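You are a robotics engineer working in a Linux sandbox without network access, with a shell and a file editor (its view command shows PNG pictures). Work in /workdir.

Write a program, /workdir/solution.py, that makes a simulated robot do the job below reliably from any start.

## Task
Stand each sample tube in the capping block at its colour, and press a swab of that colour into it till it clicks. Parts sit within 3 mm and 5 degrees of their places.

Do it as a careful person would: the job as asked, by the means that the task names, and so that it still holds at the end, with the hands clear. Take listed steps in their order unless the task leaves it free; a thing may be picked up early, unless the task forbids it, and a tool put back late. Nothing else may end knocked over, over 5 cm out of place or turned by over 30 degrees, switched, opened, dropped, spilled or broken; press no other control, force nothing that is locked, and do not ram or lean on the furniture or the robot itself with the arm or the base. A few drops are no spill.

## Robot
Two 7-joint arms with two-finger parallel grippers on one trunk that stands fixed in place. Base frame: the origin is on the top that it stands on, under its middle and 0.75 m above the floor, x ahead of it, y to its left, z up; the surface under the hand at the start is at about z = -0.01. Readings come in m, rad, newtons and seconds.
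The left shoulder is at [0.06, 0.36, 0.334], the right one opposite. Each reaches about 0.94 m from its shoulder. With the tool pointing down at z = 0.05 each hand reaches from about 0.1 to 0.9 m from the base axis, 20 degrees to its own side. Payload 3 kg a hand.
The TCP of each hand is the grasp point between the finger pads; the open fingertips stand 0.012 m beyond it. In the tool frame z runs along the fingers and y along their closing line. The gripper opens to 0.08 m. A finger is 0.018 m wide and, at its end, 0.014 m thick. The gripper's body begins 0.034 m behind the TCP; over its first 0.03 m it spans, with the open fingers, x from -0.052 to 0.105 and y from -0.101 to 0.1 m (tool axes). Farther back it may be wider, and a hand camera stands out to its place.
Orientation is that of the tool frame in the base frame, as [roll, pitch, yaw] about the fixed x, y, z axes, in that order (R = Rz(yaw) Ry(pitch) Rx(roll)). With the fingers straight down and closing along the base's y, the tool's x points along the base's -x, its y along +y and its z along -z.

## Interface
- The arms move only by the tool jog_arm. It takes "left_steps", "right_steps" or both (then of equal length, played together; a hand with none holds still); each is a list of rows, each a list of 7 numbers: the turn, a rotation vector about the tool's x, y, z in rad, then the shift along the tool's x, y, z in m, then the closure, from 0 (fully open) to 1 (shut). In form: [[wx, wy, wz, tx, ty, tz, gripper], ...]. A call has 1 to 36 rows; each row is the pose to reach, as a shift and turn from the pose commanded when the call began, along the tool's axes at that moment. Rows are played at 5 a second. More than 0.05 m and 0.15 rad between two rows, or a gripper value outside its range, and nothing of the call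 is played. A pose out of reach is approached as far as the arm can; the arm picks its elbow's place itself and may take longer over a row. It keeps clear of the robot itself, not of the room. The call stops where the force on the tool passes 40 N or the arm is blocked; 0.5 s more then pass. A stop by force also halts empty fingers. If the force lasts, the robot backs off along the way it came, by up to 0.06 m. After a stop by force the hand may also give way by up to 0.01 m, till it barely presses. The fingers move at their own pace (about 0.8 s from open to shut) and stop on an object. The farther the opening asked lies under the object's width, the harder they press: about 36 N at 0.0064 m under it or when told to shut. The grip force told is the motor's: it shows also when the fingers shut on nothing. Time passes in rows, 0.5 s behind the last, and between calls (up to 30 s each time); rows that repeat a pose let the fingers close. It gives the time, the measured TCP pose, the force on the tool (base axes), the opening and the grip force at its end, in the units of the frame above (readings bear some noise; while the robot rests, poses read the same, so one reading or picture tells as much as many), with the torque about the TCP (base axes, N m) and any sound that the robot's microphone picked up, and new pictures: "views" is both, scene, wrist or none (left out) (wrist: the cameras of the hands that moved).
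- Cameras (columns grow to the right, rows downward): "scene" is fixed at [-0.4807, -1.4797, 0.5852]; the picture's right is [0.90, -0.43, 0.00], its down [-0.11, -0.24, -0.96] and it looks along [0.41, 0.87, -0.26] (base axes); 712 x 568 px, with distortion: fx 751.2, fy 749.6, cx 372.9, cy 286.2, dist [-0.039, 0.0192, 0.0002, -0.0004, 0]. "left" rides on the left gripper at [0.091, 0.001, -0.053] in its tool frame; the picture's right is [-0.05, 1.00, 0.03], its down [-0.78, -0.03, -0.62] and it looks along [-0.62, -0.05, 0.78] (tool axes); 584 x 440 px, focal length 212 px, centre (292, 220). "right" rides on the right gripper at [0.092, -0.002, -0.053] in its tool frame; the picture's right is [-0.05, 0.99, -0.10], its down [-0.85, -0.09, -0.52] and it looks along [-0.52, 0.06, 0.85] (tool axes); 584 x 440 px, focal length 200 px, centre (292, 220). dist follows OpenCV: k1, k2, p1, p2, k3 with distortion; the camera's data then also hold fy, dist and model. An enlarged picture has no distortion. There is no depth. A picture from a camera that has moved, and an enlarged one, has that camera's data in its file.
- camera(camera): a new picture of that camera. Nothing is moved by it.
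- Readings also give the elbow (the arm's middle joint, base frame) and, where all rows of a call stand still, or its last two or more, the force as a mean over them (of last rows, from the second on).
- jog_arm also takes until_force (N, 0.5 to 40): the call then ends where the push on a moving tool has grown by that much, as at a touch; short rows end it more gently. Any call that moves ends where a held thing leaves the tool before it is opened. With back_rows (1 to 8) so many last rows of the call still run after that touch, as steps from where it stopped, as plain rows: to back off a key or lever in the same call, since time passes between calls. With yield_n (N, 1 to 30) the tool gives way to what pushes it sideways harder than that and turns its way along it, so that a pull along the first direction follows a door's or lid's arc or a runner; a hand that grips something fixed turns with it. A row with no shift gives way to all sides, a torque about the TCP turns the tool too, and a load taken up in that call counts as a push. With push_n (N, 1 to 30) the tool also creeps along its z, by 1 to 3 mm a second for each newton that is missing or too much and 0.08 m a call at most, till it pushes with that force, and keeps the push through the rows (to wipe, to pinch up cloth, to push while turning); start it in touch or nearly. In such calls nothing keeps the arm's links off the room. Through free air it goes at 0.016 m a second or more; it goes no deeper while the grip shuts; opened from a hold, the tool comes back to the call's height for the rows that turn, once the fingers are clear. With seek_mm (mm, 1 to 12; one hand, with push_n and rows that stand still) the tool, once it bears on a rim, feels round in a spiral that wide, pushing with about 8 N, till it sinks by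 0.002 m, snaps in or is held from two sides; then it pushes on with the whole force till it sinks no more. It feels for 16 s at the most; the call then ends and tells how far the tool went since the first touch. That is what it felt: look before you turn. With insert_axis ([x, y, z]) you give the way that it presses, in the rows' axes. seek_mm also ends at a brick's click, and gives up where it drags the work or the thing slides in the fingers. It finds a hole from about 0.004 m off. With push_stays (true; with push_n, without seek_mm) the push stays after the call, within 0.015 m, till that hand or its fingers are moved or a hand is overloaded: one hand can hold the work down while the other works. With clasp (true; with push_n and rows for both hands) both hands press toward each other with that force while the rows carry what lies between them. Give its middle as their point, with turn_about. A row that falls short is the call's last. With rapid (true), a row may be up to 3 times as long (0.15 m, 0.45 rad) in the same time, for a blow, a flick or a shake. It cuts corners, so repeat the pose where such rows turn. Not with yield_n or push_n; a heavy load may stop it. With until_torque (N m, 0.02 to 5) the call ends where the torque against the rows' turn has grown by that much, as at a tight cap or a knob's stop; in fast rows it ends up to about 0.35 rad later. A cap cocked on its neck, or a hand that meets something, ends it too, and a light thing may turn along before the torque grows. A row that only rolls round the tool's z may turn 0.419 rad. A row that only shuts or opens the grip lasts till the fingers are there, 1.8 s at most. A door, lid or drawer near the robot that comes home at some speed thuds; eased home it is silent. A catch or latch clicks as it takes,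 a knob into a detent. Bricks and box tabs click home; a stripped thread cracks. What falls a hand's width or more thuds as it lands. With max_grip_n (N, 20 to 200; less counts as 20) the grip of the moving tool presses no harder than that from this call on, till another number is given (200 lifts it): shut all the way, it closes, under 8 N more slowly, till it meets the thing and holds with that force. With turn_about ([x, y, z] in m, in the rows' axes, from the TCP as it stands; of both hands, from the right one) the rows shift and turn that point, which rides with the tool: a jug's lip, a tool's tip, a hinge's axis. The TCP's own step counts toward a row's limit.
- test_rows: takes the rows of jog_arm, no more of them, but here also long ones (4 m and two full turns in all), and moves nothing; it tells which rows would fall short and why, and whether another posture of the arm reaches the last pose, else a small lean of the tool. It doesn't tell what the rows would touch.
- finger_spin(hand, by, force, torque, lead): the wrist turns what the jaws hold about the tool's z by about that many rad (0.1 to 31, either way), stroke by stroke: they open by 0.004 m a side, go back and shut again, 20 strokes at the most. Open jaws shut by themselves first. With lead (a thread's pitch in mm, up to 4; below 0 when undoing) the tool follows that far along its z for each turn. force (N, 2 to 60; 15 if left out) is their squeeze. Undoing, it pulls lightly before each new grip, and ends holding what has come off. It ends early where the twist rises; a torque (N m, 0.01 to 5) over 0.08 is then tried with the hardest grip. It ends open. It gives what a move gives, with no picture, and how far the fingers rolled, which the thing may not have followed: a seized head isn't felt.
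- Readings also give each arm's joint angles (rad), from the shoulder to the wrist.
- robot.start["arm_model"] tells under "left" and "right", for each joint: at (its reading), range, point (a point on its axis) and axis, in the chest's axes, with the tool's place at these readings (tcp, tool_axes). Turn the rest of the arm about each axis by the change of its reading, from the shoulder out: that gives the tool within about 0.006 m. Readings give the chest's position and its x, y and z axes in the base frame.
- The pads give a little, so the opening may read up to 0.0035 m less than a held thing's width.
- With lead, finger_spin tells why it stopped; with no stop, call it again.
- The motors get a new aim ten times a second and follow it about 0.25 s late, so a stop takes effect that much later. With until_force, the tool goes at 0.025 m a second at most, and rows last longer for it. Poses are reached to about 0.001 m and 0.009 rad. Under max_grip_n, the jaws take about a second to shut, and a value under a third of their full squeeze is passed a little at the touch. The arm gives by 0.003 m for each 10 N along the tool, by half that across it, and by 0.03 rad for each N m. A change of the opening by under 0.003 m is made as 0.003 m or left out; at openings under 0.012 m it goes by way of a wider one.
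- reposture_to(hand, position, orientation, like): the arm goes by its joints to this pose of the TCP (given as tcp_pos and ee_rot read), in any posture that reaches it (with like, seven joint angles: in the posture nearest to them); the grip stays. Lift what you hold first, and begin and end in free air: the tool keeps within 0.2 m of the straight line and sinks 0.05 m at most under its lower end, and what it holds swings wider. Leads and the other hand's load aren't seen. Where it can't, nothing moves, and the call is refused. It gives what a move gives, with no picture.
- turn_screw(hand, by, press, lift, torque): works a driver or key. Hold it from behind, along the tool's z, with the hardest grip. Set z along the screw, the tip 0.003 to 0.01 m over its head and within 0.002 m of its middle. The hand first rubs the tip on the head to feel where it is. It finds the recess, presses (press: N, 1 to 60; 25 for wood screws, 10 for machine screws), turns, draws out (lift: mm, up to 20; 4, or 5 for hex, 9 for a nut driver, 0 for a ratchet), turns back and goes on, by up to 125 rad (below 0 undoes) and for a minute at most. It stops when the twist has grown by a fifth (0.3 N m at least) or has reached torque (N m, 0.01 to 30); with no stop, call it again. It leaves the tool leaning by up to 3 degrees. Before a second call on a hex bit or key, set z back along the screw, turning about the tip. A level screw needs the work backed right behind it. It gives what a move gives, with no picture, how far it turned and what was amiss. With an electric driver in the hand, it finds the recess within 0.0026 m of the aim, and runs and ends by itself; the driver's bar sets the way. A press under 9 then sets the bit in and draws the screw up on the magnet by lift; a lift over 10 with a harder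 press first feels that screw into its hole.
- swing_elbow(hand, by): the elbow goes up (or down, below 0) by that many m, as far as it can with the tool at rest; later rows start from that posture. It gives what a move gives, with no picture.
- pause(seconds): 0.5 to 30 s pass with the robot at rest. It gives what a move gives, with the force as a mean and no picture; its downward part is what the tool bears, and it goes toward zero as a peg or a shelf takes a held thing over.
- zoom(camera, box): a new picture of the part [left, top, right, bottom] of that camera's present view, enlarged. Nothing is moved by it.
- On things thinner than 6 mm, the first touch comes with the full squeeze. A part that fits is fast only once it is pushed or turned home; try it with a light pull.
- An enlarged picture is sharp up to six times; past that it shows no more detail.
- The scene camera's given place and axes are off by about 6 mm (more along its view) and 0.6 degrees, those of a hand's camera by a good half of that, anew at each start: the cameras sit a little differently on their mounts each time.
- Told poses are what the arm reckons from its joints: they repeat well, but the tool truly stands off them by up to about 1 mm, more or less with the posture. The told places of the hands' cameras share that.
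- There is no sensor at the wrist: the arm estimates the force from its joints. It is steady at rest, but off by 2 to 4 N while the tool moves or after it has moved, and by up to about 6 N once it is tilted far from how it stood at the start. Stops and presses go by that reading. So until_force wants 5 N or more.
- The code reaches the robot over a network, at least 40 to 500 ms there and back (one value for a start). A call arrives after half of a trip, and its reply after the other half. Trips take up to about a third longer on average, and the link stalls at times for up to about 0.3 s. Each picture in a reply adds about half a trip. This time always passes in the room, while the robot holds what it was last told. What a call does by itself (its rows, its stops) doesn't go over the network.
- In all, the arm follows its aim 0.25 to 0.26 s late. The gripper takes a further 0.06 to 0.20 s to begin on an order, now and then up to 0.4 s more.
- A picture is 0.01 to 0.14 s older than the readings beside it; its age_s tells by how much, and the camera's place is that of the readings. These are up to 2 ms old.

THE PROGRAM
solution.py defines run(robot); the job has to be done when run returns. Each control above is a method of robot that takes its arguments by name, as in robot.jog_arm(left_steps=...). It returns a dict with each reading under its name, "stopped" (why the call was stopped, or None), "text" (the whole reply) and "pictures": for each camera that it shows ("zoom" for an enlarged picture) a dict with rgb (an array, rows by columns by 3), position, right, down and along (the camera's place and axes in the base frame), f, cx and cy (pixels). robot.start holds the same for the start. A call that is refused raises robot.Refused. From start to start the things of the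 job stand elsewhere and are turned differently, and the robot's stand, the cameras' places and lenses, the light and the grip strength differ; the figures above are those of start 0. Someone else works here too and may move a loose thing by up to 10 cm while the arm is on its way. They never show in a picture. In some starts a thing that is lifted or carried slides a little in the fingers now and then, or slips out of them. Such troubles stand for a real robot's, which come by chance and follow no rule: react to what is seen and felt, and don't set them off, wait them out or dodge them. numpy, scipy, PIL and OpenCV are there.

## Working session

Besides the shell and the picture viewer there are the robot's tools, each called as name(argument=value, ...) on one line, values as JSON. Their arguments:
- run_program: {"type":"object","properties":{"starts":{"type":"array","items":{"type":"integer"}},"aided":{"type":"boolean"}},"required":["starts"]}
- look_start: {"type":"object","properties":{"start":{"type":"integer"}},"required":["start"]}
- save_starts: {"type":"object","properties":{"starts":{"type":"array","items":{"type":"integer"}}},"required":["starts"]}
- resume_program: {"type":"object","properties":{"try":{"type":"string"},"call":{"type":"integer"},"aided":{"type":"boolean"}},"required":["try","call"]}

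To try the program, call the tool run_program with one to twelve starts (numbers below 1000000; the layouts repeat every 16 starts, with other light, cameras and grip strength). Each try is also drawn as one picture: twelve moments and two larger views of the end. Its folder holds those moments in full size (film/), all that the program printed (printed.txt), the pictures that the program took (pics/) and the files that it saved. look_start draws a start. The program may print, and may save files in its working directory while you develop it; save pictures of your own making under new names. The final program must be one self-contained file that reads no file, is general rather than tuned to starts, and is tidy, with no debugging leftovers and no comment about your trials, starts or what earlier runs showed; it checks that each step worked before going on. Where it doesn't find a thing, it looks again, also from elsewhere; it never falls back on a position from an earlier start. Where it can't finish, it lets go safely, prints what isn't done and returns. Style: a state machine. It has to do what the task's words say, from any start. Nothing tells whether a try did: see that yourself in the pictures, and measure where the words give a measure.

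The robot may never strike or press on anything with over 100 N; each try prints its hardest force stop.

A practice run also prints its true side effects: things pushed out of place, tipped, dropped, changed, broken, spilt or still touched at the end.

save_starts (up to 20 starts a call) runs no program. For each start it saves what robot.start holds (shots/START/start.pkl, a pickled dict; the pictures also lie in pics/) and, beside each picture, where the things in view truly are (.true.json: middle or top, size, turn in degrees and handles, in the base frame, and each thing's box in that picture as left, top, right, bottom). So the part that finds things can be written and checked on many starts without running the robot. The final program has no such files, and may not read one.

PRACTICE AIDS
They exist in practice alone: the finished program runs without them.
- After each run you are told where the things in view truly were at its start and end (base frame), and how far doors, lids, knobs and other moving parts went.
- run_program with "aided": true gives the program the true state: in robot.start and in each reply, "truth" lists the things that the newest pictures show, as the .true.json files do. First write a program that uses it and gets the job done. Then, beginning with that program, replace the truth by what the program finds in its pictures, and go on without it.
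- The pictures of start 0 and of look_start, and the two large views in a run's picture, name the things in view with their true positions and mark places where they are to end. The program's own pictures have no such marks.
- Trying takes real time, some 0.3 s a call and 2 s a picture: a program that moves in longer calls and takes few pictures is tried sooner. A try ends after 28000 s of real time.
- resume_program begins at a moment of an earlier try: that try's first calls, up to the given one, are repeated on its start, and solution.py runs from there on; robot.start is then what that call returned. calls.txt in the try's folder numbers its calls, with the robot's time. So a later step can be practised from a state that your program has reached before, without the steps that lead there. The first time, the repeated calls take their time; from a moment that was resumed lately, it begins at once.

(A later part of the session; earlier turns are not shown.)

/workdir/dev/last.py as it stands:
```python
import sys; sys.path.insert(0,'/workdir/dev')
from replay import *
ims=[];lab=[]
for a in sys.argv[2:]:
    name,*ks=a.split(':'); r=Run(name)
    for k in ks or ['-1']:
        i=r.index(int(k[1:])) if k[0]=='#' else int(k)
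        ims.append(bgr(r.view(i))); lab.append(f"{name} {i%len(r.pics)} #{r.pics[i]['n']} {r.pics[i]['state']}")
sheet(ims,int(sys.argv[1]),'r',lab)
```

```bash
cd /workdir && cat src/40_planner.py
```

```text
# ----------------------------------------------------------------------------------------
# Choosing poses that are in reach and clear of everything
# ----------------------------------------------------------------------------------------

FINGERTIP = 0.012  # beyond the TCP
FINGER_WIDTH = 0.018
HEADINGS = np.radians(np.arange(0, 360, 10))
LEANS = np.radians([0, -8, 8, -16, 16, -24, 24, -30, 30])
FALLEN_LEANS = np.radians([-46, -38, -30, -15, 0, 15, 30, 45])
PLACING_LEANS = np.radians([-34, 62])  # from and to
HOPELESS = 60.0  # a cost beyond which a pose is not tried


def hand_spheres():
    """Balls (x, y, z, radius in the tool frame) that cover the fingers, and the rest of the hand."""
    half = WORK_OPENING / 2
    fingers = [(x, sign * (half + y), z, 0.008) for sign in (1, -1) for x in (-0.003, 0.003)
               for y, z in ((0.007, 0.005), (0.007, -0.005), (0.013, -0.016), (0.018, -0.026))]
    palm = [(x, y, -0.043, 0.009) for x in (-0.011, 0.011) for y in np.linspace(-0.09, 0.09, 13)]
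    body = [(0.0, y, z, 0.024) for y in np.linspace(-0.08, 0.08, 7) for z in (-0.06, -0.09, -0.125)]
    fittings = [(-0.042, y, z, 0.012) for y in (-0.008, 0.008) for z in (-0.055, -0.075)]
    camera = [(0.09, 0.0, -0.064, 0.021), (0.06, 0.0, -0.078, 0.01)]
    flange = [(0.0, 0.0, z, 0.048) for z in (-0.135, -0.175, -0.215, -0.245)]
    return np.array(fingers), np.array(palm + body + fittings + camera + flange)


FINGER_SPHERES, HAND_SPHERES = hand_spheres()


def capsule_distance(points, start, end, radius):
    along = end - start
    nearest = start + np.clip((points - start) @ along / (along @ along), 0, 1)[..., None] * along
    return np.linalg.norm(points - nearest, axis=-1) - radius


def cylinder_distance(points, top, axis, length, radius):
    height = (points - top) @ axis
    beside = np.linalg.norm(points - top - height[..., None] * axis, axis=-1) - radius
    return np.hypot(np.maximum(beside, 0), np.maximum(abs(height + length / 2) - length / 2, 0))


def shortage(value, wanted, scale):
    return (np.maximum(wanted - value, 0) / scale) ** 2


class Room:
    """How high things stand on the table, carved out of the views: no ray to bare table is blocked."""

    STEP = 0.01
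    CEILING = 0.45
    LOW, HIGH = np.array([-0.2, -0.9]), np.array([1.0, 0.9])

    def __init__(self, views, block):
        self.block = block
        self.grid = level_grid(self.LOW, self.HIGH, self.STEP, block.table)
        masks = [bare_table(view, block) for view in views]
        self.heights = np.zeros(self.grid.shape[:2])
        filled = np.ones(self.heights.shape, bool)
        for height in np.arange(0, self.CEILING, self.STEP):
            for view, mask in zip(views, masks):
                filled &= sample(mask, view.project(self.grid + height * UP)) < 0.9
            self.heights += self.STEP * filled
        self.heights = ndimage.grey_opening(self.heights, size=3)
        self.distances = None

    def trim(self, posts):
        """Cuts the heights down round things of known height: (place, radius, height)."""
        for place, radius, height in posts:
            near = flat_distance(self.grid, place) < radius
            self.heights[near] = np.minimum(self.heights[near], height)
        # The table's near edge is no obstacle, and the robot there is known without looking.
        self.heights[(self.grid - self.block.centre) @ self.block.across < -0.2] = 0
        free = np.arange(0, self.CEILING + 0.1, self.STEP) > self.heights[..., None] + 1e-6
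        self.distances = self.STEP * (ndimage.distance_transform_edt(free) - ndimage.distance_transform_edt(~free))

    def free_spots(self, radius):
        """Points of the table behind the block, with nothing within this radius."""
        clear = self.STEP * ndimage.distance_transform_edt(self.heights == 0) > radius
        behind = (self.grid - self.block.centre) @ self.block.across > 0
        return self.grid[::4, ::4][(clear & behind & in_work_area(self.grid))[::4, ::4]]

    def distance(self, points):
        cells = (points - self.grid[0, 0]) / self.STEP
        above = np.maximum(cells[..., 2] - self.distances.shape[2], 0) * self.STEP
        return ndimage.map_coordinates(self.distances, np.moveaxis(cells, -1, 0), order=1, mode="nearest") + above


class Transfer(NamedTuple):
    """A way to bring a part to its seat: the poses in which the hand takes and leaves it."""

    cost: float
    arm: Arm
    part: Part
    seat: Part
    slot: int | None
    depth: float
    pick: Pose
    place: Pose

    def likeness(self, other):
        """From 0 to 1: how much both take the same part in the same way."""
        same = self.arm is other.arm and flat_distance(self.part.top, other.part.top) < 0.01
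        return same / (1 + np.linalg.norm(Arm.row(self.pick, other.pick)[:3]))


class Planner:
    """Rates poses by reach and by clearance from the robot, the room and the parts."""

    MAST = [(np.array([0.0, 0.0, 0.0]), np.array([0.0, 0.0, 0.03]), 0.055),
            (np.array([0.025, 0.0, 0.105]), np.array([-0.08, 0.0, 0.105]), 0.028),
            (np.array([-0.018, 0.0, 0.12]), np.array([-0.15, 0.0, 0.9]), 0.02)]
    WRIST_OFFSET = 0.088

    def __init__(self, arms):
        self.arms = arms
        self.room = None
        self.parts = []
        self.fixtures = []  # the block and the holders, as upright cylinders: (top, radius)

    def other(self, arm):
        return self.arms[arm is self.arms[0]]

    def idle_facing(self, arm, places):
        """Where the other arm is to face: its shoulder is narrowest toward the front."""
        idle = self.other(arm)
        nearest = min(places, key=lambda place: flat_distance(place, idle.shoulder))
        if flat_distance(nearest, idle.shoulder) > 0.27:
            return idle.first_bearing
        return np.clip(bearing(nearest - idle.shoulder), -1.15, 1.15)

    def robot_capsules(self, arm, facing):
        capsules = list(self.MAST)
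        for each in self.arms:
            capsules += [(at_height(each.shoulder, 0.0), at_height(each.shoulder, 0.05), 0.085),
                         (at_height(each.shoulder, 0.1), each.shoulder, 0.06)]
        shoulder, aside = self.other(arm).shoulder, 0.07 * level(facing + np.pi / 2)
        return capsules + [(arm.shoulder - 0.07 * UP, arm.shoulder, 0.08),
                           (shoulder - aside, shoulder + aside, 0.062),
                           (shoulder - aside, shoulder - 0.14 * UP, 0.06),
                           (shoulder + aside, shoulder + 0.14 * UP - 0.06 * level(facing), 0.06)]

    def cost(self, arm, poses, facing, spared=()):
        """A cost for each pose: near 0 for an easy one. The spared parts may be touched."""
        positions = np.array([pose.position for pose in poses])
        axes = np.array([pose.axes for pose in poses])
        pointing = axes[:, :, 2]
        flange = positions - FLANGE_LENGTH * pointing
        left = unit(np.cross(flange - arm.shoulder, pointing))
        wrist = flange - self.WRIST_OFFSET * np.cross(pointing, left)
        stretch = np.linalg.norm(wrist - arm.shoulder, axis=1)
        twist = np.arctan2(np.sum(left * axes[:, :, 0], axis=1) * -1, np.sum(left * axes[:, :, 1], axis=1))
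        twist_left = np.radians(164) - abs(wrap(twist + arm.side * np.pi / 4))
        total = (shortage(stretch, 0.25, 0.03) + shortage(0.72 - stretch, 0.04, 0.012)
                 + shortage(twist_left, 0.6, 0.2))

        def placed(spheres):
            return positions[:, None] + np.einsum("nij,mj->nmi", axes, spheres[:, :3]), spheres[:, 3]

        hand, hand_radii = placed(HAND_SPHERES)
        forearm = np.stack([wrist - 0.02 * left, wrist + 0.07 * left], axis=1)
        bulk, bulk_radii = np.concatenate([hand, forearm], axis=1), np.r_[hand_radii, 0.052, 0.052]
        fingers, finger_radii = placed(FINGER_SPHERES)
        whole, radii = np.concatenate([bulk, fingers], axis=1), np.r_[bulk_radii, finger_radii]

        gaps = [capsule_distance(whole, *capsule) - radii for capsule in self.robot_capsules(arm, facing)]
        total += shortage(np.min(gaps, axis=(0, 2)), 0.035, 0.012)
        gaps = [cylinder_distance(whole, part.top, part.axis, part.kind.length, PART_RADIUS) - radii
                for part in self.parts if part not in spared]
        if gaps:
            gap = np.min(gaps, axis=(0, 2))
            total += shortage(gap, 0.012, 0.004) + HOPELESS * (gap < 0.0005)
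        gaps = [cylinder_distance(fingers, top, UP, 0.2, radius) - finger_radii for top, radius in self.fixtures]
        if gaps:
            total += HOPELESS * (np.min(gaps, axis=(0, 2)) < -0.003)
        if self.room:
            total += shortage(np.min(self.room.distance(bulk) - bulk_radii, axis=1), 0.025, 0.01)
            total += HOPELESS * (np.min(bulk[..., 2] - bulk_radii, axis=1) < self.room.block.table + 0.005)
        return total

    def column_cost(self, arm, poses, facing, spared):
        """The cost of going down to each pose from the carrying height."""
        levels = [poses, [pose.at_height(0.18) for pose in poses], [pose.at_height(CARRY_HEIGHT) for pose in poses]]
        return np.max([self.cost(arm, each, facing, spared) for each in levels], axis=0)

    def places(self, arm, held, part, seat, facing):
        """Poses that put the part, held like this (tool frame), on its seat, and their costs."""
        headings = [bearing(seat.axis), bearing(-seat.axis)] if seat.fallen else HEADINGS
        poses = [placing_pose(held, seat, heading) for heading in headings]
        leans = np.array([pose.lean for pose in poses])
        allowed = FALLEN_LEANS[[0, -1]] * 1.1 if seat.fallen else PLACING_LEANS
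        spared = [part] + [other for other in self.parts if flat_distance(other.top, seat.top) < PART_RADIUS]
        return poses, (self.column_cost(arm, poses, facing, spared) + self.hiding_cost(poses, seat)
                       + HOPELESS * (leans != np.clip(leans, *allowed)))

    def transfers(self, part, seat, slot):
        """The more promising ways to bring this part to this seat."""
        found = []
        for arm, (depth, lean, headings) in itertools.product(self.arms, grips(part)):
            facing = self.idle_facing(arm, [part.top, seat.top])
            picks = [gripping_pose(part, depth, heading, lean) for heading in headings]
            held = picks[0].to_tool(part)
            to_hand = cylinder_distance(HAND_SPHERES[:, :3], held.top, held.axis, part.kind.length, PART_RADIUS)
            if np.any(to_hand < HAND_SPHERES[:, 3] + 0.002):
                continue
            pick_costs = self.column_cost(arm, picks, facing, [part]) + self.hiding_cost(picks, part)
            if not part.upright:
                freed = [pick.shifted(way_out(part)) for pick in picks]
                pick_costs = np.maximum(pick_costs, self.cost(arm, freed, facing, [part])) + (held.axis[1] / 0.05) ** 2
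            if pick_costs.min() > HOPELESS:
                continue
            places, place_costs = self.places(arm, held, part, seat, facing)
            before, after = (np.array([arm.polar(pose)[3] for pose in poses]) for poses in (picks, places))
            costs = (pick_costs[:, None] + place_costs + 0.1 * abs(before[:, None] - after) + 0.02 * abs(before[:, None])
                     + (lean / 0.3) ** 2 * (not part.fallen) + 1.5 * (depth != part.kind.grip_depths[0]))
            for _ in range(3):
                i, j = np.unravel_index(costs.argmin(), costs.shape)
                found.append(Transfer(costs[i, j], arm, part, seat, slot, depth, picks[i], places[j]))
                costs += 1.0 * (abs(before - before[i]) < 0.45)[:, None] + 1.0 * (abs(after - after[j]) < 0.45)
                costs[i, j] = HOPELESS
        return [transfer for transfer in found if transfer.cost < HOPELESS]

    def resting_places(self, part):
        """Ways for the part to lie on the free table so that it is easy to stand it up."""
        lying = [replace(part, top=spot + PART_RADIUS * UP + part.kind.length / 2 * level(heading), axis=level(heading))
                 for spot in self.room.free_spots(0.08) for heading in HEADINGS[::4]]
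        picks = [gripping_pose(each, part.kind.grip_depths[0], bearing(each.axis), FALLEN_LEANS[0]) for each in lying]
        far = np.array([flat_distance(each.top, part.top) for each in lying])
        return [lying[index] for arm in self.arms if lying
                for index in np.argsort(self.column_cost(arm, picks, self.other(arm).first_bearing, [part]) + 3 * far)[:3]]

    def hiding_cost(self, poses, part):
        """A cost for each pose in which another part stands between the camera and this one."""
        offsets = np.array([part.top - other.top for other in self.parts])
        ahead = np.array([level(pose.heading) for pose in poses]) @ offsets.T
        aside = np.array([pose.axes[:, 1] for pose in poses]) @ offsets.T
        return 1.0 * np.any((ahead > 0.02) & (ahead < 0.075) & (abs(aside) < 0.014), axis=1)

    def route(self, arm, start, goal, height):
        """A way from start to goal, with a detour where the direct one is tight."""
        facing = self.other(arm).facing
        if start.position[2] > ROOM_HEIGHT + 0.1:
            radius, outward, z, twist, lean = arm.polar(goal)
            entry = arm.from_polar(np.clip(radius, 0.3, 0.62), outward, max(z, ROOM_HEIGHT), twist, lean)
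            return self.detour(arm, start, entry, 0.0, facing) + arm.route(entry, goal, height)
        return self.detour(arm, start, goal, height, facing)

    def detour(self, arm, start, goal, height, facing):
        routes = [arm.route(start, goal, height)]
        middle = (arm.polar(start.at_height(max(start.position[2], height)))
                  + arm.polar(goal.at_height(max(goal.position[2], height)))) / 2
        for radius, outward in ((0.07, 0.0), (-0.07, 0.0), (0.0, 0.2 * arm.side), (0.05, 0.35 * arm.side)):
            via = arm.from_polar(*(middle + [radius, outward, 0, 0, 0]))
            routes.append(arm.route(start, via, height) + arm.route(via, goal, height))
        return min(routes, key=lambda poses: np.sum(self.cost(arm, poses, facing) + 0.5))


def grips(part):
    """Depths and leans to grip the part with, each with headings that leave it alike in the fingers."""
    depths = part.kind.grip_depths
    if part.fallen:
        return itertools.product(depths + part.kind.spare_depths, FALLEN_LEANS, [[bearing(part.axis)], [bearing(-part.axis)]])
    return itertools.product(depths, LEANS, [HEADINGS] if part.upright else bearing(part.axis) + HEADINGS[::3, None])


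def gripping_pose(part, depth, heading, lean):
    """The pose that grips the part about this deep, with the fingertips clear of what it rests on."""
    point = part.at(depth)
    floor = part.top[2] - (CAP_LENGTH if part.kind is SWAB else part.kind.length)
    if part.fallen:
        floor = point[2] - PART_RADIUS
        heading += wrap(2 * (bearing(part.axis) - heading)) / 2
    lowest = floor + 0.002 + FINGERTIP * np.cos(lean) + FINGER_WIDTH / 2 * abs(np.sin(lean))
    return Pose.downward(at_height(point, max(point[2], lowest)), heading, lean)


def way_out(part):
    """The shift that frees a part: a slanting one is drawn out along itself."""
    if part.upright or part.axis[2] < 0.25:
        return 0.028 * UP
    return (0.035 if part.kind is TUBE else part.kind.length - CAP_LENGTH) * part.axis


def pressing_pose(point, heading, lean):
    """The pose in which the lowest edge of the shut fingertips is at this point."""
    pose = Pose.downward(point, heading, lean)
    return pose.shifted(-pose.axes @ (np.sign(lean) * FINGER_WIDTH / 2, 0.0, FINGERTIP))


def placing_pose(held, seat, heading):
    """The pose with this heading that puts the held part (tool frame) on its seat."""
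    lean = np.arctan2(-held.axis[0], -held.axis[2]) - np.arctan2(seat.axis @ level(heading), seat.axis[2])
    pose = Pose.downward(seat.top, heading, lean)
    return pose.shifted(-pose.axes @ held.top)
```

```bash
cd /workdir && sed -n 1,300p src/50_job.py
```

```text
# ----------------------------------------------------------------------------------------
# The job
# ----------------------------------------------------------------------------------------

class State(enum.Enum):
    FIND_BLOCK = enum.auto()
    CALIBRATE = enum.auto()
    SURVEY = enum.auto()
    CHOOSE = enum.auto()
    APPROACH = enum.auto()
    GRASP = enum.auto()
    CARRY = enum.auto()
    STAND_TUBE = enum.auto()
    THREAD_SWAB = enum.auto()
    PRESS_SWAB = enum.auto()
    PRESS_CAP = enum.auto()
    SET_DOWN = enum.auto()
    RELEASE = enum.auto()
    CHECK = enum.auto()
    INSPECT = enum.auto()
    RECOVER = enum.auto()
    FINISH = enum.auto()
    DONE = enum.auto()


class Job:
    """The state machine: each state is the method of its name, and gives the next state."""

    # The leaflet's steps: three tubes, three more, three swabs, three more.
    STEPS = [(kind, slots) for kind in (TUBE, SWAB) for slots in ((0, 1, 2), (3, 4, 5))]
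    MAX_SETBACKS = 30
    MAX_TRIES = 4  # of one move
    TOUCH_FORCE = 7.0
    INSERT_FORCE = 14.0
    PRESS_FORCE = 31.0
    TOLERANCE = 0.003

    def __init__(self, robot):
        self.robot = robot
        self.arms = [Arm(robot, "left"), Arm(robot, "right")]
        self.scene = Camera(robot, "scene")
        self.planner = Planner(self.arms)
        self.block = None
        self.calibrated = False
        self.loose = []     # parts that are still to be moved
        self.seated = {}    # parts seen in their places, by kind and slot
        self.racked = {TUBE: [], SWAB: []}  # where the tops of parts have been seen in their holders
        self.transfer = None
        self.way = None     # poses from where the hand is to over the chosen part
        self.held = None    # the part in the fingers, in the tool frame
        self.retries = 0    # with the part in the fingers
        self.setbacks = 0
        self.tried = []     # transfers that filled no slot
        self.surveyed = False  # since the last part was moved

    def run(self):
        state = State.FIND_BLOCK
        state = restore(self, state)  #DEV
        while state is not State.DONE:
            log("STATE", state.name, round(time.process_time(), 1)); self.robot._state = state.name; snapshot(self, state)  #DEV
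            try:
                state = getattr(self, state.name.lower())()
            except (Setback, self.robot.Refused) as trouble:
                print(f"{state.name}: {trouble}")
                log("SETBACK", state.name, trouble)  #DEV
                self.setbacks += 1
                state = State.FINISH if state is State.RECOVER and self.exhausted else State.RECOVER

    @property
    def arm(self):
        return self.transfer.arm

    @property
    def parts(self):
        return self.loose + list(self.seated.values())

    @property
    def exhausted(self):
        return self.setbacks > self.MAX_SETBACKS

    def seat(self, kind, slot):
        return Part(kind, self.block.colours[slot], at_height(self.block.hole(slot), self.block.table + kind.seated_top))

    def undone(self):
        return [(kind, slot) for kind, slots in self.STEPS for slot in slots if (kind, slot) not in self.seated]

    def visit(self, arm, poses, height, penalties=0.0):
        """Takes the empty hand to the best of these poses that it can reach; tells whether it could."""
        facing = self.planner.other(arm).facing
        costs = self.planner.cost(arm, poses, facing) + penalties
        costs += self.planner.cost(arm, [pose.at_height(max(pose.position[2], height)) for pose in poses], facing)
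        for index in np.argsort(costs)[:4]:
            way = self.planner.route(arm, arm.pose, poses[index], height)
            if costs[index] < HOPELESS / 4 and arm.reachable_share(way) == 1:
                arm.travel(way)
                return True
        return False

    # -- finding things --------------------------------------------------------------

    def find_block(self):
        """Looks down from both hands and from the scene camera, more widely if need be."""
        for reach, swing in ((0.36, 0.0), (0.6, 0.3), (0.45, 0.6)):
            corners = [(x, y, 0.0) for x in (0.1, 0.1 + reach) for y in (-reach, reach)]
            views = []
            for arm in self.arms:
                outward = np.clip(arm.first_bearing - arm.side * swing, -1.0, 1.0)
                way = arm.route(arm.pose, arm.from_polar(0.34, outward, 0.5, lean=-0.45), ROOM_HEIGHT)
                if arm.reachable_share(way) == 1:
                    arm.travel(way)
                views.append(arm.camera.look_at(corners, 0.0))
                arm.opening = WORK_OPENING
                arm.park(arm.first_bearing)
            views.append(self.scene.look_at(corners, 0.0))
            blocks = [block for block in (find_block(view, BLOCK_HEIGHT) for view in views) if block]
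            log("blocks", [b.centre for b in blocks])  #DEV
            for block in blocks:
                agreeing = sum(flat_distance(block.centre, other.centre) < 0.05 for other in blocks)
                if agreeing > len(blocks) / 2:
                    self.block = block
                    return State.CALIBRATE
        return State.FINISH

    def calibrate(self):
        """Each hand views the block from several sides, which tells how its camera really sits."""
        found = []
        for arm in self.arms:
            views = []
            for twist, lean, z in ((0.9, 0.2, 0.2), (0.0, -0.4, 0.27), (-1.5, 0.35, 0.19), (-2.7, 0.0, 0.18)):
                poses, penalties = [], []
                for along, across, turn in itertools.product(np.linspace(-0.15, 0.15, 7), (0, 0.04, 0.08), (-0.3, 0, 0.3)):
                    spot = at_height(self.block.centre + along * self.block.along + across * self.block.across, z)
                    heading = bearing(spot - arm.shoulder) + arm.side * twist + turn
                    ahead = (self.block.centre - spot) @ level(heading)
                    poses.append(Pose.downward(spot, heading, lean))
                    penalties.append((np.hypot(along, across) / 0.1) ** 2 + abs(turn) + shortage(ahead, 0.0, 0.05))
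                if self.visit(arm, poses, 0.18, np.array(penalties)):
                    views.append(arm.camera.look_at([self.block.patch(0), self.block.patch(HOLE_COUNT - 1)], 0.035))
            arm.park(arm.first_bearing)
            guesses = [find_block(view, self.block.centre[2]) for view in views]
            guess = next((block for block in guesses if block), self.block)
            block, shares = calibrate_on_block(arm.camera, views, guess) if views else (None, [])
            log("calib", arm.name, block, np.round(shares, 2), arm.camera.shift); EXTRA[arm.name] = (arm.camera.turn, arm.camera.shift, tuple(block))  #DEV
            if sum(share > 0.4 for share in shares) < 3:
                raise Setback(f"the {arm.name} camera did not see the block well enough")
            self.block = block
            found.append(block)
        self.block = Block(np.mean([block.centre for block in found], axis=0),
                           np.mean([block.yaw for block in found]), self.block.colours)
        self.calibrated = True
        return State.SURVEY

    def survey(self):
        """Finds the loose parts and maps the room; while parts are missing, from more places."""
        block, wide, close = self.block, [], []
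        for stations in ([(0.3, 0.06), (0.04, 0.12)], [(0.2, 0.15), (0.12, -0.06), (0.42, 0.12)]):
            for arm in self.arms:
                self.planner.other(arm).park(self.planner.other(arm).first_bearing)
                for along, across in stations:
                    spot = block.centre - arm.side * along * block.along + across * block.across
                    poses = [Pose.downward(at_height(spot + (x, y, 0), ROOM_HEIGHT + 0.02), bearing(spot - arm.shoulder), -0.45)
                             for x, y in itertools.product(np.linspace(-0.15, 0.15, 7), repeat=2)]
                    penalties = np.array([(flat_distance(pose.position, spot) / 0.1) ** 2 for pose in poses])
                    if self.visit(arm, poses, ROOM_HEIGHT, penalties):
                        wide.append(arm.camera.take())
                        close += [arm.camera.take(*box) for box in colour_clusters(wide[-1], block.table)]
            if self.take_stock(close):
                break
        self.planner.room = Room(wide, block)
        self.planner.room.trim(
            [(top, radius, height) for kind, tops in self.racked.items() for top in tops
             for radius, height in ((0.07, SWAB.holder_height), (0.05, kind.holder_height))]
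            + [(block.hole(slot), 0.04, BLOCK_HEIGHT) for slot in range(HOLE_COUNT)]
            + [(arm.shoulder, 0.17, 0.02) for arm in self.arms] + [(np.zeros(3), 0.08, 0.02)])
        self.planner.fixtures = (
            [(at_height(top, block.table + kind.holder_height), 0.026) for kind, tops in self.racked.items() for top in tops]
            + [(place(slot), 0.016) for place in (block.hole, block.patch) for slot in np.arange(0, HOLE_COUNT - 0.9, 0.5)])
        self.surveyed = True
        EXTRA.setdefault("rooms", []).append(self.planner.room.heights)  #DEV
        for p in self.loose: log("loose", p, p.top, p.axis, err(self.robot, p))  #DEV
        return State.CHOOSE

    def take_stock(self, views):
        """Works out from the views where each part is; tells whether all were clearly seen."""
        self.loose = []
        for kind in (TUBE, SWAB):
            tops = []
            for part in find_upright(views, kind, self.block.table + kind.racked_top):
                slot = self.block.slot_at(part.top)
                if slot is None:
                    tops.append(part.top)
                    self.loose.append(part)
                elif kind is TUBE and part.colour == self.block.colours[slot]:
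                    self.seated.setdefault((TUBE, slot), part)
            if not all(any(flat_distance(top, old) < 0.006 for old in self.racked[kind]) for top in tops):
                self.racked[kind] = tops
        missing = Counter((kind, self.block.colours[slot]) for kind, slot in self.undone())
        missing -= Counter((part.kind, part.colour) for part in self.loose)
        sure = True
        for kind, colour in missing.elements():
            stray, support = find_stray(views, kind, colour, self.block, self.parts)
            sure &= support > CLEAR_SUPPORT
            if support > LEAST_SUPPORT:
                self.loose.append(stray)
        # A seated part may merely be hidden; it has left its place only if it turns up elsewhere.
        for key, part in list(self.seated.items()):
            if confirm(views, part)[1] < LEAST_SUPPORT / 2:
                stray, support = find_stray(views, part.kind, part.colour, self.block, self.parts)
                sure &= support > CLEAR_SUPPORT
                if support > CLEAR_SUPPORT:
                    del self.seated[key]
                    self.loose.append(stray)
        return sure

    # -- choosing --------------------------------------------------------------------

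    def choose(self):
        """Picks the next part, its slot, the arm and the poses."""
        self.planner.parts = self.parts
        if not self.undone():
            return State.INSPECT
        if self.exhausted:
            return State.FINISH
        tries = Counter((str(transfer.part), transfer.slot) for transfer in self.tried)
        for moves in self.agenda():
            transfer = self.rehearse([transfer for part, seat, slot in moves if tries[str(part), slot] < self.MAX_TRIES
                                      for transfer in self.planner.transfers(part, seat, slot)])
            if transfer:
                self.transfer = transfer
                self.tried.append(transfer)
                self.arm.clicked = False
                return State.APPROACH
        return State.FINISH if self.surveyed else State.SURVEY

    def agenda(self):
        """Lists of moves (part, seat, slot), the most urgent first.

        A fallen part goes first: to its slot if that is due, else back to its holder, else to
        where it lies more handily. Then come the steps in their order.
        """
        steps = [[(part, self.seat(kind, slot), slot) for slot in slots for part in self.loose if self.fits(part, kind, slot)]
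                 for kind, slots in self.STEPS if any((kind, slot) not in self.seated for slot in slots)]
        for part in self.loose:
            if part.fallen:
                yield [move for move in steps[0] if move[0] is part]
                yield [(part, rest, None) for rest in self.vacancies(part)]
                yield [(part, rest, None) for rest in self.planner.resting_places(part)]
        yield from steps

    def fits(self, part, kind, slot):
        due = (kind, slot) not in self.seated and (kind is TUBE or (TUBE, slot) in self.seated)
        return (due and part.kind is kind and part.colour == self.block.colours[slot]
                and not self.taken(self.block.hole(slot), part))

    def taken(self, place, part):
        """Whether another loose part stands in this place or lies over it."""
        return any(flat_distance(np.linspace(other.top, other.foot), place).min() < 2 * PART_RADIUS
                   for other in self.loose if other is not part)

    def vacancies(self, part):
        return [replace(part, top=top, axis=UP) for top in self.racked[part.kind] if not self.taken(top, part)]

    def rehearse(self, options):
        """The best of these transfers whose whole way is in reach, or None."""
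        last_arm = self.transfer and self.arm
        options.sort(key=lambda option: option.cost + (option.slot or 0) + 0.5 * (option.arm is not last_arm)
                     + 4 * sum(option.likeness(old) for old in self.tried))
        for _ in range(40):
            if not options:
                break
            option = options.pop(0)
            arm = option.arm
            log("option", option.arm.name, option.part, option.slot, round(option.cost, 2), option.arm.polar(option.pick), option.arm.polar(option.place))  #DEV
            self.planner.other(arm).park(self.planner.idle_facing(arm, [option.part.top, option.seat.top]))
            hover = option.pick.shifted((min(option.depth, 0.025) + 0.025) * UP)
            self.way = self.planner.route(arm, arm.pose, hover, 0.2)
            there = self.way + [option.pick.shifted(-0.006 * UP)] * 3
            whole = there + self.onward(option, option.pick.shifted(way_out(option.part)))
            share = arm.reachable_share(whole)
            if share == 1:
                return option
            if share < len(there) / len(whole):
                options = [other for other in options if other.likeness(option) < 0.95 or other.depth != option.depth]
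        return None

    def onward(self, transfer, start):
        """The way to the transfer's place, and as far past it as the arm gives under the push."""
        return self.planner.route(transfer.arm, start, transfer.place.shifted(-0.011 * UP), CARRY_HEIGHT)

    # -- taking a part ---------------------------------------------------------------

    def look_again(self, part):
        view = self.arm.camera.look_at([part.top, part.at(part.kind.painted[1])], 0.022)
        return relocate(view, part)

    def approach(self):
        """Goes over the part and looks where exactly it is now."""
        part = self.transfer.part
        self.arm.travel(self.way)
        seen = self.look_again(part)
```

```bash
cd /workdir && sed -n 300,560p src/50_job.py; cat dev/t_held.py
```

```text
        seen = self.look_again(part)
        if seen is None:
            raise Setback(f"the {part} is not where it was")
        log("approach", seen, seen.top - part.top, err(self.robot, seen))  #DEV
        part.top, part.axis = seen.top, seen.axis
        if part.kind is SWAB and np.linalg.norm(part.top - self.transfer.seat.top) < 1.5 * self.TOLERANCE:
            return State.PRESS_CAP
        return State.GRASP

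    def grasp(self):
        arm, part, pick = self.arm, self.transfer.part, self.transfer.pick
        pick = gripping_pose(part, self.transfer.depth, pick.heading, pick.lean)
        arm.settle(pick.at_height(arm.pose.position[2]))
        arm.feel(pick.position - arm.pose.position, self.TOUCH_FORCE, 0.005)
        if arm.pose.position[2] > pick.position[2] + self.TOLERANCE:
            raise Setback(f"the fingers did not get down round the {part}")
        arm.settle(pick.at_height(arm.pose.position[2]))
        arm.grip(0.0)
        if not arm.holding:
            raise Setback(f"the fingers missed the {part}")
        # The pads centre the part between them.
        held = arm.pose.to_tool(part)
        self.held = replace(held, top=held.top * [1, 0, 1], axis=unit(held.axis * [1, 0, 1]))
        self.transfer = self.transfer._replace(place=placing_pose(self.held, self.transfer.seat, self.transfer.place.heading))
        self.retries, self.surveyed, arm.clicked = 0, False, False
        return State.CARRY

    def carry(self):
        arm = self.arm
        if arm.pose.position[2] < 0.2:
            arm.ease(way_out(arm.pose.to_base(self.held)))
        above = self.transfer.place.at_height(CARRY_HEIGHT if self.held.kind is SWAB else 0.19)
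        maybe_drop(self, above)  #DEV
        arm.travel(self.planner.route(arm, arm.pose, above, CARRY_HEIGHT))
        if self.transfer.slot is None:
            return State.SET_DOWN
        return State.STAND_TUBE if self.held.kind is TUBE else State.THREAD_SWAB

    def look_at_held(self, also=(), stick=False):
        """Sees how the part sits in the fingers now; gives the view, which also shows these points."""
        arm = self.arm
        if not arm.holding:
            raise Setback(f"the {self.held} slipped out")
        part = arm.pose.to_base(self.held)
        points = [part.top, part.at((part.kind.length if stick else part.kind.painted[1]) + 0.03), *also]
        view = arm.camera.look_at(points, 0.018)
        seen = locate_held(view, arm.pose, self.held)
        if seen and stick:
            unchanged = np.linalg.norm(seen.foot - self.held.foot) < self.TOLERANCE
            seen = (aim_of_swab(view, arm.pose, seen) or aim_of_swab(arm.camera.look_at(points, 0.05), arm.pose, seen)
                    or (seen if unchanged else None))
        if seen is None:
            raise Setback(f"the {part} is not to be seen in the fingers")
        log("held", seen.top * 1e3, seen.axis, "change", (seen.top - self.held.top) * 1e3, round(np.degrees(angle_between(seen.axis, self.held.axis)), 2), err(self.robot, arm.pose.to_base(seen)))  #DEV
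        self.held = seen
        return view

    # -- putting it in ---------------------------------------------------------------

    @property
    def rise(self):
        """How high the held part is over its seat."""
        return self.arm.pose.to_base(self.held).top[2] - self.transfer.seat.top[2]

    def line_up(self, target):
        """Brings the held part's top over this point, with the part turned as it is to sit."""
        pose, seat = self.arm.pose, self.transfer.seat
        goal = placing_pose(self.held, seat, pose.heading).shifted(at_height(target - seat.top, self.rise))
        if abs(goal.lean - pose.lean) > 0.12:
            raise Setback(f"the {self.held} has turned in the fingers")
        self.arm.settle(goal)

    def lower(self):
        """Lowers the held part until its widest stretch is about to enter."""
        entry = self.held.kind.engagement + 0.007
        if self.arm.feel((entry - self.rise) * UP, self.TOUCH_FORCE, 0.005):
            self.look_at_held()
            if self.rise > entry:
                raise Setback(f"the {self.held} met something on its way down")

    def push_home(self):
        """Feels the held part down on to its seat, seeking the way where it catches on an edge."""
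        for attempt in range(3):
            if attempt == 2:
                self.arm.seek(self.INSERT_FORCE)
            self.arm.feel(-(self.rise + 0.009) * UP, self.INSERT_FORCE, 0.002)
            if not self.arm.holding or abs(self.rise) > self.TOLERANCE:
                self.look_at_held()
            log("push", round(self.rise * 1e3, 1))  #DEV
            if abs(self.rise) <= self.TOLERANCE:
                return
        raise Setback(f"the {self.held} did not come down on its seat")

    def stand_tube(self):
        self.line_up_with_hole()
        self.lower()
        self.line_up_with_hole()
        self.push_home()
        return State.RELEASE

    def line_up_with_hole(self):
        slot = self.transfer.slot
        view = self.look_at_held([self.block.hole(slot), self.block.patch(slot)])
        self.line_up(locate_block(view, self.block).hole(slot))

    def set_down(self):
        """Leaves the part in its holder, or lays it on the table."""
        if self.transfer.seat.fallen:
            self.arm.feel(-(self.rise - 0.01) * UP, self.TOUCH_FORCE, 0.005)
            self.arm.feel(-0.012 * UP, self.TOUCH_FORCE, 0.0015)
            return State.RELEASE
        self.look_at_held(stick=self.held.kind is SWAB)
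        self.line_up(self.transfer.seat.top)
        self.lower()
        self.push_home()
        return State.RELEASE

    def thread_swab(self):
        """Lowers the stick into the tube, and lines the plug up with the mouth."""
        tube = self.seated[TUBE, self.transfer.slot]
        self.look_at_held(stick=True)
        self.line_up(tube.top)
        self.lower()
        seen = relocate(self.look_at_held([tube.at(LABEL_SPAN[1])]), tube)
        if seen is None:
            raise Setback(f"the {tube} is not to be seen in the block")
        log("tube", seen.top - tube.top, seen.axis, err(self.robot, seen))  #DEV
        self.line_up(seen.top)
        return State.PRESS_SWAB

    def press_swab(self):
        """Presses the swab in, no harder than the grip bears without sliding."""
        arm = self.arm
        for attempt in range(3):
            if attempt == 2:
                arm.seek(self.INSERT_FORCE)
            arm.feel(-(self.rise + 0.002) * UP, 10.0, 0.0015)
            if not arm.clicked and (self.rise > SWAB.engagement - 0.003 or not arm.holding):
                self.look_at_held()
            log("plug", round(self.rise * 1e3, 1), arm.clicked)  #DEV
            if arm.clicked or self.rise < SWAB.engagement - 0.003:
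                arm.press(min(0.7 * arm.reading("finger_force"), self.PRESS_FORCE))
                log("pressed", round(self.rise * 1e3, 1), arm.clicked)  #DEV
                if not arm.clicked:
                    self.look_at_held()
                if arm.clicked or abs(self.rise) < SWAB.engagement - 0.003:
                    return State.RELEASE
        raise Setback(f"the plug of the {self.held} did not enter the tube")

    def release(self):
        arm, seat = self.arm, self.transfer.seat
        if flat_distance(arm.pose.to_base(self.held).top, seat.top) > 0.002:
            self.line_up(seat.top)
        arm.grip(WORK_OPENING)
        self.held = None
        arm.shift((seat.top[2] + 0.03 - arm.pose.position[2]) * UP)
        unclicked = seat.kind is SWAB and self.transfer.slot is not None and not arm.clicked
        return State.PRESS_CAP if unclicked else State.CHECK

    def press_cap(self):
        """Presses a stiff swab home with the tips of the shut fingers."""
        arm, seat, before = self.arm, self.transfer.seat, self.arm.pose
        poses = [pressing_pose(seat.top + 0.018 * UP, heading, lean) for heading in HEADINGS for lean in LEANS]
        penalties = np.array([(pose.lean / 0.3) ** 2 + 0.1 * abs(wrap(pose.heading - before.heading)) for pose in poses])
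        if not self.visit(arm, poses, before.position[2], penalties):
            raise Setback(f"the cap of the {seat} is out of reach")
        over = arm.pose
        arm.grip(0.0)
        if arm.feel(-0.024 * UP, self.TOUCH_FORCE, 0.0015):
            arm.press(self.PRESS_FORCE)
        log("cap", round((arm.pose.position[2] - over.position[2] + 0.018) * 1e3, 1), arm.clicked)  #DEV
        arm.settle(over)
        arm.grip(WORK_OPENING)
        if not arm.clicked:
            raise Setback(f"the {seat} did not click")
        return State.CHECK

    def check(self):
        """Looks whether the part stays in its place by itself."""
        seat, slot = self.transfer.seat, self.transfer.slot
        seen = self.look_again(seat)
        if seen: log("check", seen.top - seat.top, seen.axis, err(self.robot, seen))  #DEV
        if seen is None or flat_distance(seen.top, seat.top) > 1.5 * self.TOLERANCE:
            raise Setback(f"the {seat} is not in its place")
        self.loose.remove(self.transfer.part)
        if slot is None:
            self.loose.append(seen)
            return State.SURVEY if self.retries else State.CHOOSE
        self.seated[seat.kind, slot] = seen
        self.tried.pop()
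        return State.CHOOSE

    # -- ending ----------------------------------------------------------------------

    def inspect(self):
        """Takes a last look at the whole row of caps."""
        if self.surveyed:
            return State.FINISH
        arm, block = self.arm, self.block
        poses = [Pose.downward(at_height(block.hole(slot), CARRY_HEIGHT), heading)
                 for slot in (2, 3) for heading in HEADINGS]
        penalties = np.array([abs(level(pose.heading) @ block.along) for pose in poses])
        caps = [self.seat(SWAB, slot) for slot in range(HOLE_COUNT)]
        if self.visit(arm, poses, CARRY_HEIGHT, penalties) and all(self.look_again(cap) for cap in caps):
            return State.FINISH
        return State.SURVEY

    def recover(self):
        """Tries anew with what the hand holds, or else puts that away, or else looks round again."""
        if not self.calibrated:
            return State.FINISH if self.setbacks > 2 else State.FIND_BLOCK
        transfer = self.transfer
        if transfer and transfer.slot is not None and self.arm.clicked:
            self.seated.setdefault((transfer.seat.kind, transfer.slot), transfer.seat)
        elif self.held and self.arm.holding and self.retries < 5:
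            self.retries += 1
            goals = [(rest, None) for rest in self.vacancies(transfer.part) + self.planner.resting_places(transfer.part)]
            if self.retries < 3 and not self.exhausted:
                goals.insert(0, (transfer.seat, transfer.slot))
            if any(self.redirect(*goal) for goal in goals):
                return State.CARRY
        self.held = None
        for arm in self.arms:
            arm.let_go(self.block.table)
        return State.FINISH if self.exhausted else State.SURVEY

    def redirect(self, seat, slot):
        """Seeks another pose that puts the held part on this seat; tells whether there is one."""
        arm = self.arm
        poses, costs = self.planner.places(arm, self.held, self.transfer.part, seat, self.planner.other(arm).facing)
        costs += [0.5 * abs(abs(wrap(pose.heading - arm.pose.heading)) - 0.6) for pose in poses]
        for index in np.argsort(costs)[:8]:
            transfer = self.transfer._replace(seat=seat, slot=slot, place=poses[index])
            if costs[index] < HOPELESS / 2 and arm.reachable_share(self.onward(transfer, arm.pose)) == 1:
                self.transfer = transfer
                return True
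        return False

    def finish(self):
        for arm in self.arms:
            try:
                arm.park(arm.first_bearing)
            except (Setback, self.robot.Refused) as trouble:
                print(f"The {arm.name} arm is not parked: {trouble}")
        if not self.calibrated:
            print("Not done: the capping block was not found, and nothing was moved.")
        elif self.undone():
            print("Not done:", ", ".join(f"{self.seat(kind, slot)} in hole {slot + 1}" for kind, slot in self.undone()))
        else:
            print("Done: all tubes stand at their colours, and all swabs have clicked.")
        return State.DONE


def run(robot):
    robot = Spy(robot)  #DEV
    try: return Job(robot).run()  #DEV
    finally: robot.save()  #DEV
    Job(robot).run()
"""replays the held looks from the snapshots"""
import sys,re,glob,time; sys.path.insert(0,'/workdir/dev')
from replay import *
K=dict(tube=S.TUBE,swab=S.SWAB); un=lambda p: S.Part(K[p[0]],p[1],np.array(p[2]),np.array(p[3]))
msgs=[]; S.log=lambda *a: msgs.append(' '.join(map(str,a[1:])))
E=[]
for name in sys.argv[1:]:
  for d in sorted(glob.glob(f'/workdir/runs/{name}*')):
    r=Run(d.split('/')[-1])
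    for sn in r.L['extra']['snaps']:
        if sn['state']!='THREAD_SWAB': continue
        try: i=r.index(sn['n']+1)
        except IndexError: continue
        P=r.pose(i); v=r.view(i); e=r.pics[i]; held=un(sn['held']); msgs.clear()
        T=[t for t in e['truth'] or [] if 'capped' in t['name']]
        if not T: continue
        t=min(T,key=lambda t:np.linalg.norm(np.array(t['centre'])+[0,0,.05]-P.position))
        h=S.locate_held(v,P,held); g=h and S.aim_of_swab(v,P,h)
        if g:
            err=(P.to_base(g).at(0.055)-t['centre'])*1e3; err=np.array([err@S.level(P.heading),err@P.axes[:,1],err[2]]); E.append(np.r_[err,np.degrees(S.angle_between(g.axis,held.axis))])
        if not g or abs(err).max()>2.2 or E[-1][3]>2: print(d[-11:],e['n'],'lean',round(P.lean,2),'true tilt',t['tilt'],g and E[-1].round(1),msgs)
E=np.array(E); print(len(E),np.median(E,0).round(2),np.percentile(abs(E),95,axis=0).round(2))
```

```bash
cd /workdir && cat dev/replay.py && python3 dev/t_held.py 015 016 017 018; python3 dev/last.py 2 '015_start8:#303' '018_start37:#531'
```

```text
"""helpers to look at a logged run offline"""
import pickle, cv2, numpy as np, sys, os, importlib.util
np.set_printoptions(precision=4, suppress=True, linewidth=200)
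def load_sol():
    cwd=os.getcwd(); os.chdir('/tmp')
    spec=importlib.util.spec_from_file_location('sol','/workdir/dev/sol.py'); m=importlib.util.module_from_spec(spec); sys.modules['sol']=m; spec.loader.exec_module(m); os.chdir(cwd)
    m.log=lambda *a: None
    return m
S=load_sol()
class Cam:
    def __init__(s,turn,shift): s.turn,s.shift=turn,shift
    def correct(s,e): S.Camera.correct(s,e)
class Run:
    def __init__(s,name):
        import glob
        s.dir=(glob.glob(f"/workdir/runs/{name}")+glob.glob(f"/workdir/runs/{name}*"))[0]
        s.L=pickle.load(open(s.dir+'/log.pkl','rb')); s.pics=s.L['pics']; ex=s.L['extra']
        s.cams={n:Cam(*ex[n][:2]) if n in ex else Cam(np.eye(3),np.zeros(3)) for n in ('left','right','scene')}
        bl=[ex[n][2] for n in ('left','right') if n in ex]
        s.block=S.Block(np.mean([b[0] for b in bl],0),np.mean([b[1] for b in bl]),bl[0][2]) if bl else None
    def view(s,i):
        e=s.pics[i]; return S.View(dict(e['pic'],rgb=cv2.imdecode(e['pic']['rgb'],1)),s.cams[e['cam']])
    def pose(s,i):
        e=s.pics[i]; c=e['cam']; return S.Pose(np.array(e['last'][c+'_tcp_pos']),S.Rotation.from_euler('xyz',e['last'][c+'_ee_rot']).as_matrix())
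    def index(s,n): return [i for i,e in enumerate(s.pics) if e['n']==n][0]
    def list(s):
        print(' | '.join(f"{i} #{p['n']} {p['cam'][0]} {p['state']} {round(p['pic']['f'])}" for i,p in enumerate(s.pics)))
def bgr(v): return np.ascontiguousarray(v.rgb.astype(np.uint8)[...,::-1])
def sheet(ims,cols,out,labels=None):
    h,w=ims[0].shape[:2]; k=min(1.0,1750/(w*cols)); w,h=int(w*k),int(h*k)
    ims=[cv2.resize(i,(w,h),interpolation=cv2.INTER_AREA) for i in ims]
    for i,l in zip(ims,labels or []): cv2.putText(i,str(l),(3,14),0,0.5,(0,255,255),1)
    while len(ims)%cols: ims.append(ims[0]*0)
    cv2.imwrite(f'/workdir/pics/{out}.png',np.vstack([np.hstack(ims[k:k+cols]) for k in range(0,len(ims),cols)]))
if __name__=='__main__':
    r=Run(sys.argv[1])
    if len(sys.argv)==2: r.list()
    else:
        ids=[r.index(int(a[1:])) if a[0]=='#' else int(a) for a in sys.argv[3:]]
        sheet([bgr(r.view(i)) for i in ids],int(sys.argv[2]),'r',[f"{i} #{r.pics[i]['n']} {r.pics[i]['state']}" for i in ids])
/015_start8 303 lean 0.14 true tilt 0 [ 3.7 -0.2 -1.2  3.9] ['0.96', '0.92 15 96']
018_start37 531 lean 0.91 true tilt 0 [ 9.3  0.7 -0.2 14.9] ['0.26', '0.61', '0.87 15 128']
018_start37 534 lean 0.72 true tilt 11 [ 4.   0.7 -1.7  3.9] ['0.65', '1.0 12 124']
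018_start37 537 lean 0.91 true tilt 0 [-0.7  0.2 -2.4  0.3] ['0.61', '0.98 14 107']
018_start37 856 lean 0.0 true tilt 47 None ['0.13', '0.39']
018_start37 859 lean 0.01 true tilt 48 None ['0.13', '0.43']
018_start37 862 lean 0.01 true tilt 48 None ['0.17', '0.35']
018_start37 923 lean -0.42 true tilt 22 None ['0.78', '0.85 9 252']
018_start37 1026 lean 0.9 true tilt 3 [-2.6  0.  -3.   0.8] ['0.52', '1.0 15 103']
159 [-0.41  0.06  0.13  0.54] [1.32 0.78 1.54 0.98]
```

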